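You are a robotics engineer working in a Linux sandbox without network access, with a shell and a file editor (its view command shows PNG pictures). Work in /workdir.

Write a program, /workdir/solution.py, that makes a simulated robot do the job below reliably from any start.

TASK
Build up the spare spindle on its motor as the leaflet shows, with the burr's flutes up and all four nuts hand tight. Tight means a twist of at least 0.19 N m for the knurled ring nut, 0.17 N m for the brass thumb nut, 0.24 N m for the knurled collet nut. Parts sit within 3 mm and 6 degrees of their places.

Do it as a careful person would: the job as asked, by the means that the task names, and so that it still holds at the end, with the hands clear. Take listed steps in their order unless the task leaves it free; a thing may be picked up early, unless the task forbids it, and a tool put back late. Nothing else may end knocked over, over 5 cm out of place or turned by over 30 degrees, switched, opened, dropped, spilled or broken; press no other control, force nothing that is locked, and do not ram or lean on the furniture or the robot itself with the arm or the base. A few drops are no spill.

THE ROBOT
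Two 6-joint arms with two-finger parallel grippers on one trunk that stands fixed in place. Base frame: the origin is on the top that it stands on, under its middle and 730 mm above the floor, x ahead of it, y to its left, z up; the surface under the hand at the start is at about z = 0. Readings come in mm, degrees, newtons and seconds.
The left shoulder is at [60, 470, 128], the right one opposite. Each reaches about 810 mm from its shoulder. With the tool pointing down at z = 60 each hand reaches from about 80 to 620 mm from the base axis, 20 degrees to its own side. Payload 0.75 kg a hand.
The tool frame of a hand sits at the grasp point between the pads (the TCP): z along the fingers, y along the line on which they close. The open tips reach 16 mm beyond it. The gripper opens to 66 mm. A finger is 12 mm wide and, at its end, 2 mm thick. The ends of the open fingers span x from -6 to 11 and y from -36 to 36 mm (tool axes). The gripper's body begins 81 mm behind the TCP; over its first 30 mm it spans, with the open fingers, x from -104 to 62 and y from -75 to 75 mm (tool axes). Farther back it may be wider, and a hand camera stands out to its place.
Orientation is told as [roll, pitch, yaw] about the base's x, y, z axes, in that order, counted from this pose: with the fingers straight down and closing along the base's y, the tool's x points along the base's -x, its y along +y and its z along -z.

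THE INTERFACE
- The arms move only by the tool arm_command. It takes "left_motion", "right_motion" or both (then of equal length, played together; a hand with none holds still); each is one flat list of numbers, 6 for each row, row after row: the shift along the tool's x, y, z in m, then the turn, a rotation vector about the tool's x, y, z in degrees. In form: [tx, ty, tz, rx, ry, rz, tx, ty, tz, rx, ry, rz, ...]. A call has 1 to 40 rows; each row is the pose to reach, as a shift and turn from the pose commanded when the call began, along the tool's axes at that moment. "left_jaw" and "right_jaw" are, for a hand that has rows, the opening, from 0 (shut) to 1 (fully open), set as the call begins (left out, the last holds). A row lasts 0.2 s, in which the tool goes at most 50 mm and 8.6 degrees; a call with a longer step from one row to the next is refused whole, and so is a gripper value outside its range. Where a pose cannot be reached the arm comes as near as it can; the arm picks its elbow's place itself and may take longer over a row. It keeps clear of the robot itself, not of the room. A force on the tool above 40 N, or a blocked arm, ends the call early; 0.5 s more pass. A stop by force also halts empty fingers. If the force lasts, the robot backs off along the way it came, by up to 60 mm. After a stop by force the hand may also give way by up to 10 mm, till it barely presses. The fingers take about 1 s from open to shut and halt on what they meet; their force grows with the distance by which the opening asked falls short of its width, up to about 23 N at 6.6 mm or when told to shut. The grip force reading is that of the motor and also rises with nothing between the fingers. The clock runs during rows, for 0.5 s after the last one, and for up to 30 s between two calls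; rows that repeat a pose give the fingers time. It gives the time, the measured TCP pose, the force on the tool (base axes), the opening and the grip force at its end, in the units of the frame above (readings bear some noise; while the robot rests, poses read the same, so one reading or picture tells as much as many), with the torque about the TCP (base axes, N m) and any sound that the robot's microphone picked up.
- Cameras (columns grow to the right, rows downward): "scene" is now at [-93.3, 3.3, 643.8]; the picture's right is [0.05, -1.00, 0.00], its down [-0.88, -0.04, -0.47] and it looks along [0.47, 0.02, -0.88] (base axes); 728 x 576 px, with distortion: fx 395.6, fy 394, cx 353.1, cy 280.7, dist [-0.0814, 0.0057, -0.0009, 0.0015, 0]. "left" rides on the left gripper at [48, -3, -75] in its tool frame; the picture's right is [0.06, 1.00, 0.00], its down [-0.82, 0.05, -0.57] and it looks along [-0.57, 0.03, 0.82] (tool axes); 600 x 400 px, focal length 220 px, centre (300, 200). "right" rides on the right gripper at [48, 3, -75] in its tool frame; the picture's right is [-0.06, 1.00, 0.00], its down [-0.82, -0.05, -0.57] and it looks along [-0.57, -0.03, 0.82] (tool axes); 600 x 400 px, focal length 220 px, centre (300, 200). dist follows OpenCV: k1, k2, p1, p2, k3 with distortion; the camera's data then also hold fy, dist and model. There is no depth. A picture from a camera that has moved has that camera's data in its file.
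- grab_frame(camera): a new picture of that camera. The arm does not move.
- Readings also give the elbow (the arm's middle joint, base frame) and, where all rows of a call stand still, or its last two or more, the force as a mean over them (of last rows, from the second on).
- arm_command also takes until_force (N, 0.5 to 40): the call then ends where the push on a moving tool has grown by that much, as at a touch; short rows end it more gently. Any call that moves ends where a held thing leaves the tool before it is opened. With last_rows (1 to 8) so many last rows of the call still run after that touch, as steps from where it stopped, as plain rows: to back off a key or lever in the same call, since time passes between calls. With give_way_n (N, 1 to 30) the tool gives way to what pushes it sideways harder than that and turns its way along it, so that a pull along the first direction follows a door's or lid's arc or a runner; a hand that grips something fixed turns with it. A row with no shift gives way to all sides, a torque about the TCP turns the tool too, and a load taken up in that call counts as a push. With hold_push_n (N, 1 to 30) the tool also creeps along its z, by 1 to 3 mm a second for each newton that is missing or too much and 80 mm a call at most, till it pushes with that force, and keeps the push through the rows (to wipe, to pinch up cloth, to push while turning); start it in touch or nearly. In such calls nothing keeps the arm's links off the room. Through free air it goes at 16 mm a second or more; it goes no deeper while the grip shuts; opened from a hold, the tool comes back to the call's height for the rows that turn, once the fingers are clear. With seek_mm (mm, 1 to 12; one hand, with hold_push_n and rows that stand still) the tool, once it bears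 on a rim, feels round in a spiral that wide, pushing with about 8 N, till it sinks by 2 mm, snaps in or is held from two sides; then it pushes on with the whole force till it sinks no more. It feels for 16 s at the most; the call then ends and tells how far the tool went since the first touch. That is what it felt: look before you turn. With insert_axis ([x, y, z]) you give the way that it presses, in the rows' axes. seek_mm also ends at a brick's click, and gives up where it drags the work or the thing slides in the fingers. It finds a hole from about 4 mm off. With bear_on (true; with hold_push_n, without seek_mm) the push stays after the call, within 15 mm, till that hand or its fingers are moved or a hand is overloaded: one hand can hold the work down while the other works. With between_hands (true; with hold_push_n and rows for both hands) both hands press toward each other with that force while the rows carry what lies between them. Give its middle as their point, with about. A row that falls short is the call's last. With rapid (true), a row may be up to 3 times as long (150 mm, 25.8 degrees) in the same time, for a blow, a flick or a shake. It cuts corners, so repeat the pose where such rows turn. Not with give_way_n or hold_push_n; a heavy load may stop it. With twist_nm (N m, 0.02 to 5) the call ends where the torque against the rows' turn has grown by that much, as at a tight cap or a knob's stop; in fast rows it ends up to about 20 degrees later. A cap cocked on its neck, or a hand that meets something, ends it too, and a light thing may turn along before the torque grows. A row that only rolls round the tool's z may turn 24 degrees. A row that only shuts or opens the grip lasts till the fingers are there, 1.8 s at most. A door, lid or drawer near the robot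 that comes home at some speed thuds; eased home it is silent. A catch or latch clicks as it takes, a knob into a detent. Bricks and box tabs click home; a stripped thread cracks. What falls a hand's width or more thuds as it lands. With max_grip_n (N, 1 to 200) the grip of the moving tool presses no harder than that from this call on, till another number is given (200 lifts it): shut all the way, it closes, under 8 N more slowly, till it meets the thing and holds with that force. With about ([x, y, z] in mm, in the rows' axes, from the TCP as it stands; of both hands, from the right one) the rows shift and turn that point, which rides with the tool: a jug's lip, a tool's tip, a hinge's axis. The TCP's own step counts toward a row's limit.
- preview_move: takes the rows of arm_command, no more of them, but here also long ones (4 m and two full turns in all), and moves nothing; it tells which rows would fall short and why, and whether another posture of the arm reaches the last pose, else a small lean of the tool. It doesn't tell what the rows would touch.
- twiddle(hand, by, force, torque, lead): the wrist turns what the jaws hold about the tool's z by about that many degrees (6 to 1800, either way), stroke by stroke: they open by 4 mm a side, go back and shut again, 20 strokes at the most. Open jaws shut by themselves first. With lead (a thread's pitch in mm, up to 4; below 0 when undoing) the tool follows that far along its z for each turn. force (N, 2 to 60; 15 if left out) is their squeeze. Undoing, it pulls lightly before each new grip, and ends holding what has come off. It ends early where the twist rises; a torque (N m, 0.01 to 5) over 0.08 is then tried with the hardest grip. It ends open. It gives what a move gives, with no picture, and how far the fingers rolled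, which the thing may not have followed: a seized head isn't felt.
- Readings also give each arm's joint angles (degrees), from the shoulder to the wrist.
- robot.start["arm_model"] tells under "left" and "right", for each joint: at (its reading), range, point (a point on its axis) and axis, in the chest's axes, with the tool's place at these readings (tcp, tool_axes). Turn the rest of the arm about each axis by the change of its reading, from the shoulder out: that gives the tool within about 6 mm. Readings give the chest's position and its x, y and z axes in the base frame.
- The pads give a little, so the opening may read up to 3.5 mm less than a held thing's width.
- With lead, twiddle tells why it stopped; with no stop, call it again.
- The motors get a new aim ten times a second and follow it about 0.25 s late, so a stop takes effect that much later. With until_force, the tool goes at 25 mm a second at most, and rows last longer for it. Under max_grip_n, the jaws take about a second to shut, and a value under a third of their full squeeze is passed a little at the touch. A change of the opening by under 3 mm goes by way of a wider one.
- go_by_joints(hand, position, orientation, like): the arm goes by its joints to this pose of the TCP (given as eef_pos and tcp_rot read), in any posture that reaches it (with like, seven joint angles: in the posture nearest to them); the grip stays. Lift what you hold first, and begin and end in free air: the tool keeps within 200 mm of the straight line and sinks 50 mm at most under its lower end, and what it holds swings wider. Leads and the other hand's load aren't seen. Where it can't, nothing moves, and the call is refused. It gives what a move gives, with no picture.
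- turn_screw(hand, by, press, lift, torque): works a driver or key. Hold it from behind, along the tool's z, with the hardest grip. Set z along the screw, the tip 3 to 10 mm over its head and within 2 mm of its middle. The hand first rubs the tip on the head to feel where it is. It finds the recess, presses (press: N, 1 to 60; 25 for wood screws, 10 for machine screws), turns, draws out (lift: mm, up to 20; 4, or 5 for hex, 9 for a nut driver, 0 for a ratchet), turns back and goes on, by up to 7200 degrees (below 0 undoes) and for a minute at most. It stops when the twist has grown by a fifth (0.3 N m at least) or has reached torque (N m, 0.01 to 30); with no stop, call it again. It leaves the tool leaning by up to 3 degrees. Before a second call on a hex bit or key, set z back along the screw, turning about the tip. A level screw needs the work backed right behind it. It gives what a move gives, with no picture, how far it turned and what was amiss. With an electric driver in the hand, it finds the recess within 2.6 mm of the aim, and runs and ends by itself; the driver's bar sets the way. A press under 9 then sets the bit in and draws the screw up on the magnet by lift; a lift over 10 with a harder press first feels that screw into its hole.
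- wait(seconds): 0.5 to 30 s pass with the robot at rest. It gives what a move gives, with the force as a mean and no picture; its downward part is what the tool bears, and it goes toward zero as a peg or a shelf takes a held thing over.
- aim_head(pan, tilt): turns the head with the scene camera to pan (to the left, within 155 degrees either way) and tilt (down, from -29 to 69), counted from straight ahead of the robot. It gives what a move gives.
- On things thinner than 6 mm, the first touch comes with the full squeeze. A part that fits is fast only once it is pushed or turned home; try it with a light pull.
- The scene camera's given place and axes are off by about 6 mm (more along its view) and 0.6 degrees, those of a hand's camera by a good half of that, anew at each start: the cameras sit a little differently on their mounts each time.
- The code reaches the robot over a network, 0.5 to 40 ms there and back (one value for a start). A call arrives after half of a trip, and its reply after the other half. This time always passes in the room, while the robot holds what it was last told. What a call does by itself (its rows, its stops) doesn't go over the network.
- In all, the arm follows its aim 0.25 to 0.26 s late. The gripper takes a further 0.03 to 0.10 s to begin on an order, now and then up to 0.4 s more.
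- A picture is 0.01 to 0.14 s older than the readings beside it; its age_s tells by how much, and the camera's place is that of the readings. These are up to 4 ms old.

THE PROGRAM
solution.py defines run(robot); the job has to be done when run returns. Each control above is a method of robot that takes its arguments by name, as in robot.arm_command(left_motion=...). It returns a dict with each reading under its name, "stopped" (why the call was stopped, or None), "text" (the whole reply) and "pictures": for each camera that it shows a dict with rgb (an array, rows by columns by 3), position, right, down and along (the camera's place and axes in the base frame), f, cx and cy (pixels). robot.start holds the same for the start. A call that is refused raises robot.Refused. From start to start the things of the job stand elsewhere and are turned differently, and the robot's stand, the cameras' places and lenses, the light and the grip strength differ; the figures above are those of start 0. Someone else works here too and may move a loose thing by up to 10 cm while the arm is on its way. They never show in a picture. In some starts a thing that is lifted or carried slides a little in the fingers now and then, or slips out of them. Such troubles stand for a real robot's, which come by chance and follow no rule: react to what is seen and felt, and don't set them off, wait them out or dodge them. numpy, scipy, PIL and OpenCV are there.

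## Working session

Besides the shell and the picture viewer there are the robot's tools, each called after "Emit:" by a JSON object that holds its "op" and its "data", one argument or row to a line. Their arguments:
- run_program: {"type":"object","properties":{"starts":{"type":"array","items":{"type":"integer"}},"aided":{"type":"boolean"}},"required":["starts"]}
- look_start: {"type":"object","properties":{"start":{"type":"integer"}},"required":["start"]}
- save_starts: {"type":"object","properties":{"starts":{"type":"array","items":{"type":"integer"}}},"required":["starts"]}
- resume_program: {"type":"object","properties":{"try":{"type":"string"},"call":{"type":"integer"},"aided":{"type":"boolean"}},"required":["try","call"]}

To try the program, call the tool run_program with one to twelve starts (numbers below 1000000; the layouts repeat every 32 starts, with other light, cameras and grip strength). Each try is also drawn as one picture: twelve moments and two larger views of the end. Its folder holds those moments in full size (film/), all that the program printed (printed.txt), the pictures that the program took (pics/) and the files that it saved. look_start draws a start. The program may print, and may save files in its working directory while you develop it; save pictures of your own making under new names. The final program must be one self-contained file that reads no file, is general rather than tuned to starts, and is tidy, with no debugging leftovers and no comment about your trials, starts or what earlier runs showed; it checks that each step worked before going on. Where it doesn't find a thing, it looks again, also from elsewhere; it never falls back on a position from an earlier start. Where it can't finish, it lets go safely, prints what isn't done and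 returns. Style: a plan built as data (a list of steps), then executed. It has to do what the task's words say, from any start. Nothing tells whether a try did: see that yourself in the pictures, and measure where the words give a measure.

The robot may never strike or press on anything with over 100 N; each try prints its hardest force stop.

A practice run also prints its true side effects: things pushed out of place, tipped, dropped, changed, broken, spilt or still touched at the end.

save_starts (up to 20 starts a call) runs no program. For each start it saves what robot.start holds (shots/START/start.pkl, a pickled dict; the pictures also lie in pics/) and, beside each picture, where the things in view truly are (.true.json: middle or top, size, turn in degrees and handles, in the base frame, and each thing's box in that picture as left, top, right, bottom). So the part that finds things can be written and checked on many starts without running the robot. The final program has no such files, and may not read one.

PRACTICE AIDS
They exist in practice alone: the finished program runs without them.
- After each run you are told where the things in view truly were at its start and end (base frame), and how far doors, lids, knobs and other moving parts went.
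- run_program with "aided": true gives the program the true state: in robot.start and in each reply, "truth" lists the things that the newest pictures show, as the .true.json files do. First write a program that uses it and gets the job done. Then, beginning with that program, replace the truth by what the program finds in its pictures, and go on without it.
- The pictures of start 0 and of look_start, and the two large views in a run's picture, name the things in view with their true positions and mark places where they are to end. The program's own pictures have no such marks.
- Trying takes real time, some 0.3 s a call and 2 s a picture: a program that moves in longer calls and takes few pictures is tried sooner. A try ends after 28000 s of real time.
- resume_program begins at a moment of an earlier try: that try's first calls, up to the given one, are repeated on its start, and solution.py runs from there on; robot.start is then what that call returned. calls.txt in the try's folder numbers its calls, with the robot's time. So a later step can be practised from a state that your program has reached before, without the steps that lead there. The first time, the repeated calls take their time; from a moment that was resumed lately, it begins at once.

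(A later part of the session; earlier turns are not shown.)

```bash
cd /workdir; ls dev; wc -l dev/*.py
```

```text
__pycache__
a_geom.py
b_shape.py
c_view.py
d_arm.py
devtools.py
e_parts.py
exp_seq.py
f_plan.py
g_find.py
h_grip.py
i_bench.py
j_work.py
kin0.py
old
plantest.py
replay.py
resid.py
shapefit.py
truth.py
   99 dev/a_geom.py
  199 dev/b_shape.py
  160 dev/c_view.py
  335 dev/d_arm.py
   84 dev/devtools.py
  102 dev/e_parts.py
   70 dev/exp_seq.py
  101 dev/f_plan.py
   93 dev/g_find.py
  131 dev/h_grip.py
   60 dev/i_bench.py
  110 dev/j_work.py
   77 dev/kin0.py
   32 dev/plantest.py
   17 dev/replay.py
   22 dev/resid.py
   51 dev/shapefit.py
    8 dev/truth.py
 1751 total
```

```bash
cd /workdir/dev; cat a_geom.py b_shape.py c_view.py
```

```text
"""Builds up the spare spindle on its motor, step by step as the leaflet shows.

Every part is known by its shape. It is found in the pictures, fitted edge by edge,
picked up, measured again in the fingers and led to its place by eye and by feel.
Lengths are in mm and angles in degrees; a pose is a 4 x 4 matrix.
"""
import contextlib
import functools
import itertools
import math
from dataclasses import dataclass, field

import cv2
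import numpy as np
from scipy.spatial.transform import Rotation

# ---------------------------------------------------------------- poses

UP = np.array([0.0, 0.0, 1.0])
DOWN = np.diag([-1.0, 1.0, -1.0])
HANDS = ("left", "right")
norm = np.linalg.norm


def turn(vector):
    return cv2.Rodrigues(np.radians(np.asarray(vector, float)))[0]


def rx(angle):
    return turn((angle, 0, 0))


def ry(angle):
    return turn((0, angle, 0))


def rz(angle):
    return turn((0, 0, angle))


def rotvec(R):
    return Rotation.from_matrix(R[:3, :3]).as_rotvec(degrees=True)


def pose(R=np.eye(3), p=(0, 0, 0)):
    T = np.eye(4)
    T[:3, :3], T[:3, 3] = R, p
    return T


def shift(x=0.0, y=0.0, z=0.0):
    return pose(p=(x, y, z))


def inv(T):
    return pose(T[:3, :3].T, -T[:3, :3].T @ T[:3, 3])


def carry(T, points):
    return np.asarray(points, float) @ T[:3, :3].T + T[:3, 3]


def nudged(T, step):
    """T shifted by step[:3] and turned by step[3:], along its own axes."""
    return T @ pose(turn(step[3:]), step[:3])


def between(A, B):
    """The step that nudges A into B."""
    D = inv(A) @ B
    return np.r_[D[:3, 3], rotvec(D)]


def unit(v):
    return v / np.maximum(norm(v, axis=-1, keepdims=True), 1e-9)


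def angle(a, b):
    return float(np.degrees(np.arccos(np.clip(unit(a) @ unit(b), -1, 1))))


def swing(a, b):
    """The least rotation that turns direction a into b."""
    axis = np.cross(a, b)
    if norm(axis) < 1e-9:
        axis = np.cross(a, (1.0, 0.3, 0.1))
    return turn(unit(axis) * angle(a, b))


def heading(v):
    return float(np.degrees(np.arctan2(v[1], v[0])))


def level(degrees):
    return rz(degrees)[:, 0]


def wrap(degrees, period=360.0):
    return (degrees + period / 2) % period - period / 2
from a_geom import *

# ---------------------------------------------------------------- shapes

QUARTER_TURN = rz(-90)
SLABS = np.array([[1, 0], [0, 1], [0.5 ** 0.5, 0.5 ** 0.5], [0.5 ** 0.5, -0.5 ** 0.5]])


@functools.cache
def round_about(core, radius, step):
    """Points of a rectangle, and normals that lead from them to evenly spread points of its swollen outline."""
    count = max(2, round(np.pi * radius / 2 / step))
    turned = (np.arange(4 * count) + 0.5) * np.pi / 2 / count
    out = np.c_[np.cos(turned), np.sin(turned), 0 * turned]
    base = np.sign(out) * (*core, 0)
    for k, side in itertools.product((0, 1), (-1, 1)):
        count = round(2 * core[k] / step)
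        way = np.tile(side * np.eye(3)[1 - k], (count, 1))
        along = np.outer((np.arange(count) + 0.5) * 2 / max(count, 1) - 1, core[k] * np.eye(3)[k])
        base, out = np.r_[base, along + way * core[1 - k]], np.r_[out, way]
    return base, out


@dataclass
class Solid:
    """An upright piece: a rectangle of half sides `core`, swollen by `r` (`r_top` at its top)."""
    z0: float
    z1: float
    r: float
    core: tuple = (0.0, 0.0)
    at: tuple = (0.0, 0.0)
    r_top: float = None
    holes: tuple = ()        # (x, y, radius), open at the top
    holes_below: tuple = None
    lines: tuple = ()        # (z, radius) of painted rings
    rims: tuple = (True, True)
    bevel: float = 0.0       # by which the lower edges seem to stand above the foot

    def __post_init__(self):
        self.r_top = self.r if self.r_top is None else self.r_top
        self.holes_below = self.holes if self.holes_below is None else self.holes_below

    def outline(self, r, z, step):
        """Points round the piece at height z, and the outward normal at each."""
        base, out = round_about(self.core, self.r, step)
        return base + r * out + (*self.at, z), out

    def edges(self, eye, step):
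        """(points, tangents) of the rims and flanks that face the eye."""
        found = []
        slope = (self.r_top - self.r) / (self.z1 - self.z0)
        faces = ((self.z0, self.r, -1, self.holes_below), (self.z1, self.r_top, 1, self.holes))
        for (z, r, way, holes), sharp in zip(faces, self.rims):
            facing = (eye[2] - z) * way > 0
            if sharp:
                p, out = self.outline(r, z + self.bevel * (way < 0), step)
                keep = facing | (((eye - p) * (out - slope * UP)).sum(1) > 0)
                found.append((p[keep], out[keep] @ QUARTER_TURN))
            rings = [(*self.at, radius) for height, radius in self.lines if height == z and facing]
            for x, y, radius in list(holes) + rings:
                p, out = Solid(0, 1, radius, at=(x, y)).outline(radius, z + self.bevel * (way < 0), step * 0.7)
                found.append((p, out @ QUARTER_TURN))
        n = max(1, round((self.z1 - self.z0) / step))
        rise = (np.arange(n) + 0.5) / n * (self.z1 - self.z0)
        for corner in itertools.product((-1, 1), repeat=2) if any(self.core) else [(0, 0)]:
            centre = np.multiply(corner, self.core) + self.at
            to_eye = eye[:2] - centre
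            cosine = (self.r + slope * (eye[2] - self.z0)) / max(norm(to_eye), 1e-6)
            for side in (-1, 1) if abs(cosine) < 0.97 else ():
                out = level(heading(to_eye) + side * np.degrees(np.arccos(cosine)))
                if (out[:2] * corner >= 0).all():
                    along = UP + slope * out
                    found.append((np.r_[centre, self.z0] + self.r * out + rise[:, None] * along, np.tile(along, (n, 1))))
        return found

    def hides(self, points, eye, skin=0.2):
        """Which of the points this piece hides from the eye."""
        p = points - (*self.at, 0)
        d = eye - points
        d[np.abs(d) < 1e-9] = 1e-9
        r = min(self.r, self.r_top) - skin
        ends = np.array([(self.z0 + skin - p[:, 2]) / d[:, 2], (self.z1 - skin - p[:, 2]) / d[:, 2]])
        near, far = np.maximum(ends.min(0), 0), np.minimum(ends.max(0), 1)
        if any(self.core):
            half = np.abs(SLABS) @ self.core + r * np.abs(SLABS).max(1)
            off, rate = p[:, :2] @ SLABS.T, d[:, :2] @ SLABS.T + 1e-12
            mid, span = -off / rate, half / np.abs(rate)
            near, far = np.maximum(near, (mid - span).max(1)), np.minimum(far, (mid + span).min(1))
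        else:
            a, b = (d[:, :2] ** 2).sum(1), (p[:, :2] * d[:, :2]).sum(1)
            span = np.sqrt(np.maximum(b * b - a * ((p[:, :2] ** 2).sum(1) - r * r), 0))
            near, far = np.maximum(near, (-b - span) / a), np.minimum(far, (-b + span) / a)
        hidden = far > near + 1e-6
        for (x, y, above), (_, _, below) in zip(self.holes, self.holes_below):
            ends = points + np.array([near, far])[:, :, None] * d
            bore = np.where(ends[..., 2] > (self.z0 + self.z1) / 2, above, below) + skin
            hidden &= (np.hypot(ends[..., 0] - x, ends[..., 1] - y) > bore).any(0)
        return hidden

    def skin(self, step):
        """Points spread over the flank and the two faces, with their normals."""
        found = []
        for t in np.linspace(0, 1, max(2, round((self.z1 - self.z0) / step) + 1)):
            found.append(self.outline(self.r + t * (self.r_top - self.r), self.z0 + t * (self.z1 - self.z0), step))
        half = np.add(self.core, max(self.r, self.r_top))
        xy = np.array(list(itertools.product(*(np.linspace(-h, h, max(3, round(2 * h / step) + 1)) for h in half)))) + self.at
        for z, r, way, holes in ((self.z0, self.r, -1, self.holes_below), (self.z1, self.r_top, 1, self.holes)):
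            keep = norm(np.maximum(np.abs(xy - self.at) - self.core, 0), axis=1) < r
            for x, y, radius in holes:
                keep &= norm(xy - (x, y), axis=1) > radius
            found.append((np.c_[xy[keep], np.full(keep.sum(), z)], np.tile(way * UP, (keep.sum(), 1))))
        return tuple(np.concatenate(part) for part in zip(*found))


class Shape:
    """A rigid body made of solids."""

    def __init__(self, *solids):
        self.solids = solids
        corners = np.array([(*(np.add(s.at, way * np.add(s.core, max(s.r, s.r_top)))), z)
                            for s in solids for way, z in ((-1, s.z0), (1, s.z1))])
        self.low, self.high = corners.min(0), corners.max(0)
        self.middle, self.radius = (self.low + self.high) / 2, norm(self.high - self.low) / 2

    @functools.cache
    def skin(self, step):
        return tuple(np.concatenate(part) for part in zip(*(solid.skin(step) for solid in self.solids)))

    def cloud(self):
        return Cloud(self.skin(4)[0])

    def hides(self, points, eye):
        return np.any([solid.hides(points, eye) for solid in self.solids], axis=0)

    def edges(self, eye, step):
        """Points and tangents of the edges that show from the eye."""
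        found = [edge for solid in self.solids for edge in solid.edges(eye, step)]
        points, tangents = (np.concatenate(part) for part in zip(*found))
        keep = ~self.hides(points, eye)
        return points[keep], tangents[keep]


@dataclass(eq=False)
class Body:
    """A shape at its place."""
    shape: Shape
    T: np.ndarray

    @property
    def middle(self):
        return carry(self.T, self.shape.middle)

    def hides(self, points, eye):
        rays, to_middle = eye - points, self.middle - points
        along = np.clip((rays * to_middle).sum(1) / (rays ** 2).sum(1), 0, 1)
        near = norm(to_middle - along[:, None] * rays, axis=1) < self.shape.radius
        if near.any():
            near[near] = self.shape.hides(carry(inv(self.T), points[near]), carry(inv(self.T), eye))
        return near


class Cloud:
    """Points in small bunches, so that those far from anything are passed over at once."""

    def __init__(self, points, size=16):
        bunches = [points]
        while len(bunches[0]) > size:
            bunches = [half for bunch in bunches
                       for half in np.array_split(bunch[np.argsort(bunch[:, np.ptp(bunch, axis=0).argmax()])], 2)]
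        self.bunches = np.array([bunch[np.arange(size) % len(bunch)] for bunch in bunches])
        self.middles = self.bunches.mean(1)
        self.radii = norm(self.bunches - self.middles[:, None], axis=2).max(1)


class Obstacles:
    """The solids of some bodies, for asking how near things come to them."""

    def __init__(self, bodies):
        pairs = [(body, solid) for body in bodies for solid in body.shape.solids]
        self.into = np.array([inv(body.T @ shift(*s.at, (s.z0 + s.z1) / 2))[:3] for body, s in pairs])
        self.sizes = np.array([(*s.core, (s.z1 - s.z0) / 2, max(s.r, s.r_top)) for _, s in pairs])

    @staticmethod
    def outside(into, sizes, points):
        x, y, z = np.moveaxis(np.abs(into[:, :, :3] @ np.swapaxes(points, -1, -2) + into[:, :, 3:]) - sizes[:, :3, None], 1, 0)
        side = np.sqrt(np.maximum(x, 0) ** 2 + np.maximum(y, 0) ** 2) + np.minimum(np.maximum(x, y), 0) - sizes[:, 3:]
        return np.sqrt(np.maximum(side, 0) ** 2 + np.maximum(z, 0) ** 2) + np.minimum(np.maximum(side, z), 0)

    def distance(self, points):
        """How far each point is from the nearest solid (negative inside)."""
        return self.outside(self.into, self.sizes, points).min(0)

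    def room(self, cloud, T, within=12.0):
        """How near a cloud at the pose T comes; more than `within` is not worked out."""
        into = self.into @ T
        rough = self.outside(into, self.sizes, cloud.middles)
        solids, bunches = np.nonzero(rough - cloud.radii < min(within, (rough + cloud.radii).min()))
        return self.outside(into[solids], self.sizes[solids], cloud.bunches[bunches]).min(initial=within)
from b_shape import *

# ---------------------------------------------------------------- pictures


class View:
    """One picture, and where its camera stood."""

    def __init__(self, picture, camera):
        self.f, self.centre = picture["f"], np.array([picture["cx"], picture["cy"]]) - 0.5
        self.camera = camera
        rgb = np.ascontiguousarray(picture["rgb"][:, :, :3])
        if picture.get("dist") is not None:
            given, plain = (np.array([[self.f, 0, self.centre[0]], [0, fy, self.centre[1]], [0, 0, 1]])
                            for fy in (picture.get("fy", self.f), self.f))
            rgb = cv2.undistort(rgb, given, np.array(picture["dist"], float), None, plain)
        self.rgb = rgb
        self.soft = cv2.GaussianBlur(rgb.astype(np.float32), (0, 0), 0.6)
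        self.size = np.array(rgb.shape[1::-1])
        self.open = np.pad(np.ones(self.size[::-1] - 8, np.uint8), 4)

    @property
    def eye(self):
        return self.camera[:3, 3]

    def project(self, points):
        q = carry(inv(self.camera), points)
        return np.where(q[..., 2:] > 5, q[..., :2] / np.maximum(q[..., 2:], 5) * self.f + self.centre, -1e4)

    def rays(self, uv):
        uv = (np.asarray(uv, float) - self.centre) / self.f
        return np.concatenate([uv, np.ones_like(uv[..., :1])], -1) @ self.camera[:3, :3].T

    def on_level(self, uv, z):
        rays = self.rays(uv)
        return self.eye + rays * (z - self.eye[2]) / np.minimum(rays[..., 2:], -1e-6)

    def read(self, image, uv):
        u, v = (np.clip(uv[..., k] + 0.5, 0, self.size[k] - 1).astype(np.int32) for k in (0, 1))
        return image[v, u]

    def outline(self, points, grow=0):
        """A mask of the hull of the points."""
        uv, mask = self.project(points), np.zeros_like(self.open)
        uv = np.clip(uv[uv[:, 0] > -1e4], -9000, 9000)
        if len(uv) > 2:
            hull = cv2.convexHull(uv.round().astype(np.int32))
            cv2.fillConvexPoly(mask, hull, 1)
            cv2.polylines(mask, [hull], True, 1, 2 * grow + 1)
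        return mask

    def shows(self, points, covers=()):
        seen = self.read(self.open, self.project(points)) > 0
        for body in covers:
            if seen.any():
                seen[seen] = ~body.hides(points[seen], self.eye)
        return seen

    def grain(self):
        """At each pixel a vector: its length tells how clear the edge is, its angle is twice the edge's."""
        light = np.log(cv2.GaussianBlur(self.soft, (0, 0), 0.7) + 25)
        gx, gy = (cv2.Sobel(light, -1, k, 1 - k, scale=1 / 8) for k in (1, 0))
        xx, yy, xy = (cv2.transform(a * b, np.ones((1, 3))) for a, b in ((gx, gx), (gy, gy), (gx, gy)))
        scale = self.open / (xx + yy + 0.05 ** 2)
        return cv2.GaussianBlur(cv2.merge([(xx - yy) * scale, 2 * xy * scale]), (0, 0), 1.0)

    def trace(self, body, covers=(), spacing=3.0):
        """The body's edges that this picture should show, in the body's frame."""
        eye = carry(inv(body.T), self.eye)
        step = 1.2 ** round(math.log(max(spacing * norm(eye - body.shape.middle) / self.f, 1.0), 1.2))
        points, tangents = body.shape.edges(eye, step)
        keep = self.shows(carry(body.T, points), covers)
        return points[keep], tangents[keep]

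    def linearise(self, T, points, tangents):
        """Pixels and normals of edge points, and how the pixels move as the body is nudged."""
        X = inv(self.camera) @ T
        q = carry(X, points)
        depth = np.maximum(q[:, 2:], 5)
        flat = q[:, :2] / depth
        by_shift = (X[None, :2, :3] - flat[:, :, None] * X[2, :3]) * (self.f / depth)[:, :, None]
        by_turn = np.radians(np.cross(points[:, None], by_shift))
        along = unit((by_shift * tangents[:, None]).sum(2))
        return flat * self.f + self.centre, along[:, ::-1] * (1, -1), np.concatenate([by_shift, by_turn], 2)

    def nearest_edges(self, uv, normals, reach):
        """For each pixel the way along its normal to an edge, and how clear that edge is."""
        s = np.arange(-reach - 1, reach + 1.01, 0.5)
        at = (uv[:, None] + s[None, :, None] * normals[:, None]).astype(np.float32)
        colours = cv2.remap(self.soft, at, None, cv2.INTER_CUBIC, borderMode=cv2.BORDER_REPLICATE)
        slope = norm(colours[:, 2:] - colours[:, :-2], axis=2)
        peak = (slope[:, 1:-1] >= slope[:, 2:]) & (slope[:, 1:-1] > slope[:, :-2])
        merit = peak * np.minimum(slope[:, 1:-1], 25) * np.exp(-(s[2:-2] / reach) ** 2)
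        i, k = np.arange(len(uv)), merit.argmax(1) + 1
        before, top, after = slope[i, k - 1], slope[i, k], slope[i, k + 1]
        way = s[k + 1] + 0.25 * (before - after) / np.minimum(before - 2 * top + after, -1e-6)
        return np.clip(way, -reach, reach), np.clip((top - 2) / 8, 0, 1) * (merit.max(1) > 0)


def edge_scores(body, views, steps, covers=(), spacing=4.0):
    """For each nudge of the body, how much edge lies under its edges; and how many points were tried."""
    scores, count = np.zeros(len(steps)), 0
    for view in views:
        points, tangents = view.trace(body, covers, spacing)
        uv, normals, moves = view.linearise(body.T, points, tangents)
        twice = np.c_[normals[:, 0] ** 2 - normals[:, 1] ** 2, 2 * normals[:, 0] * normals[:, 1]].astype(np.float32)
        if len(points):
            moved = cv2.gemm(steps.astype(np.float32), moves.reshape(-1, 6).T.astype(np.float32), 1, None, 0)
            found = cv2.remap(view.grain, moved.reshape(len(steps), -1, 2) + uv.astype(np.float32), None, cv2.INTER_NEAREST)
            scores += np.einsum("mnk,nk->m", found, twice)
        count += len(points)
    return scores, count


@dataclass
class Fit:
    T: np.ndarray
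    sharpness: np.ndarray     # inverse covariance that the edges alone give
    share: float              # of the edge points that were found
    count: int


def fit(body, views, spread, covers=(), reaches=(4, 3, 2, 1.5), start=None, spacing=3.0):
    """Lays the body's edges on those of the pictures; `spread` is the covariance of body.T."""
    T, belief = body.T if start is None else start, np.linalg.inv(spread)
    for index, reach in enumerate(reaches):
        if index in (0, len(reaches) - 2):
            traces = [(view, *view.trace(Body(body.shape, T), covers, spacing)) for view in views]
        rows = []
        for view, points, tangents in traces:
            if len(points):
                uv, normals, moves = view.linearise(T, points, tangents)
                rows.append(((moves * normals[:, :, None]).sum(1), *view.nearest_edges(uv, normals, reach)))
        if not rows:
            return Fit(T, np.zeros((6, 6)), 0.0, 0)
        J, way, clear = (np.concatenate(part) for part in zip(*rows))
        step, pull = np.zeros(6), belief @ between(T, body.T)
        for _ in range(5):
            weight = clear / (1 + ((way - J @ step) / (0.2 + reach / 4)) ** 2) ** 2
            sharpness = J.T @ (J * weight[:, None])
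            step = np.linalg.solve(sharpness + belief, J.T @ (weight * way) + pull)
        T = nudged(T, step)
    return Fit(T, sharpness, float(np.mean(clear * (np.abs(way - J @ step) < 0.7))), len(way))


def scatter(spread, count):
    """Nudges drawn from a covariance, the same ones at each call."""
    return np.random.default_rng(0).multivariate_normal(np.zeros(6), spread, count, method="eigh")


def spread_of(*sigmas):
    return np.diag(np.square(np.array(sigmas, float)))


def spread_about(spread, T):
    """A covariance of nudges of the pose T, told as nudges of the frame that T is given in."""
    R = T[:3, :3]
    A = np.block([[R, np.radians(np.cross(T[:3, 3], R.T).T)], [np.zeros((3, 3)), R]])
    return A @ spread @ A.T
```

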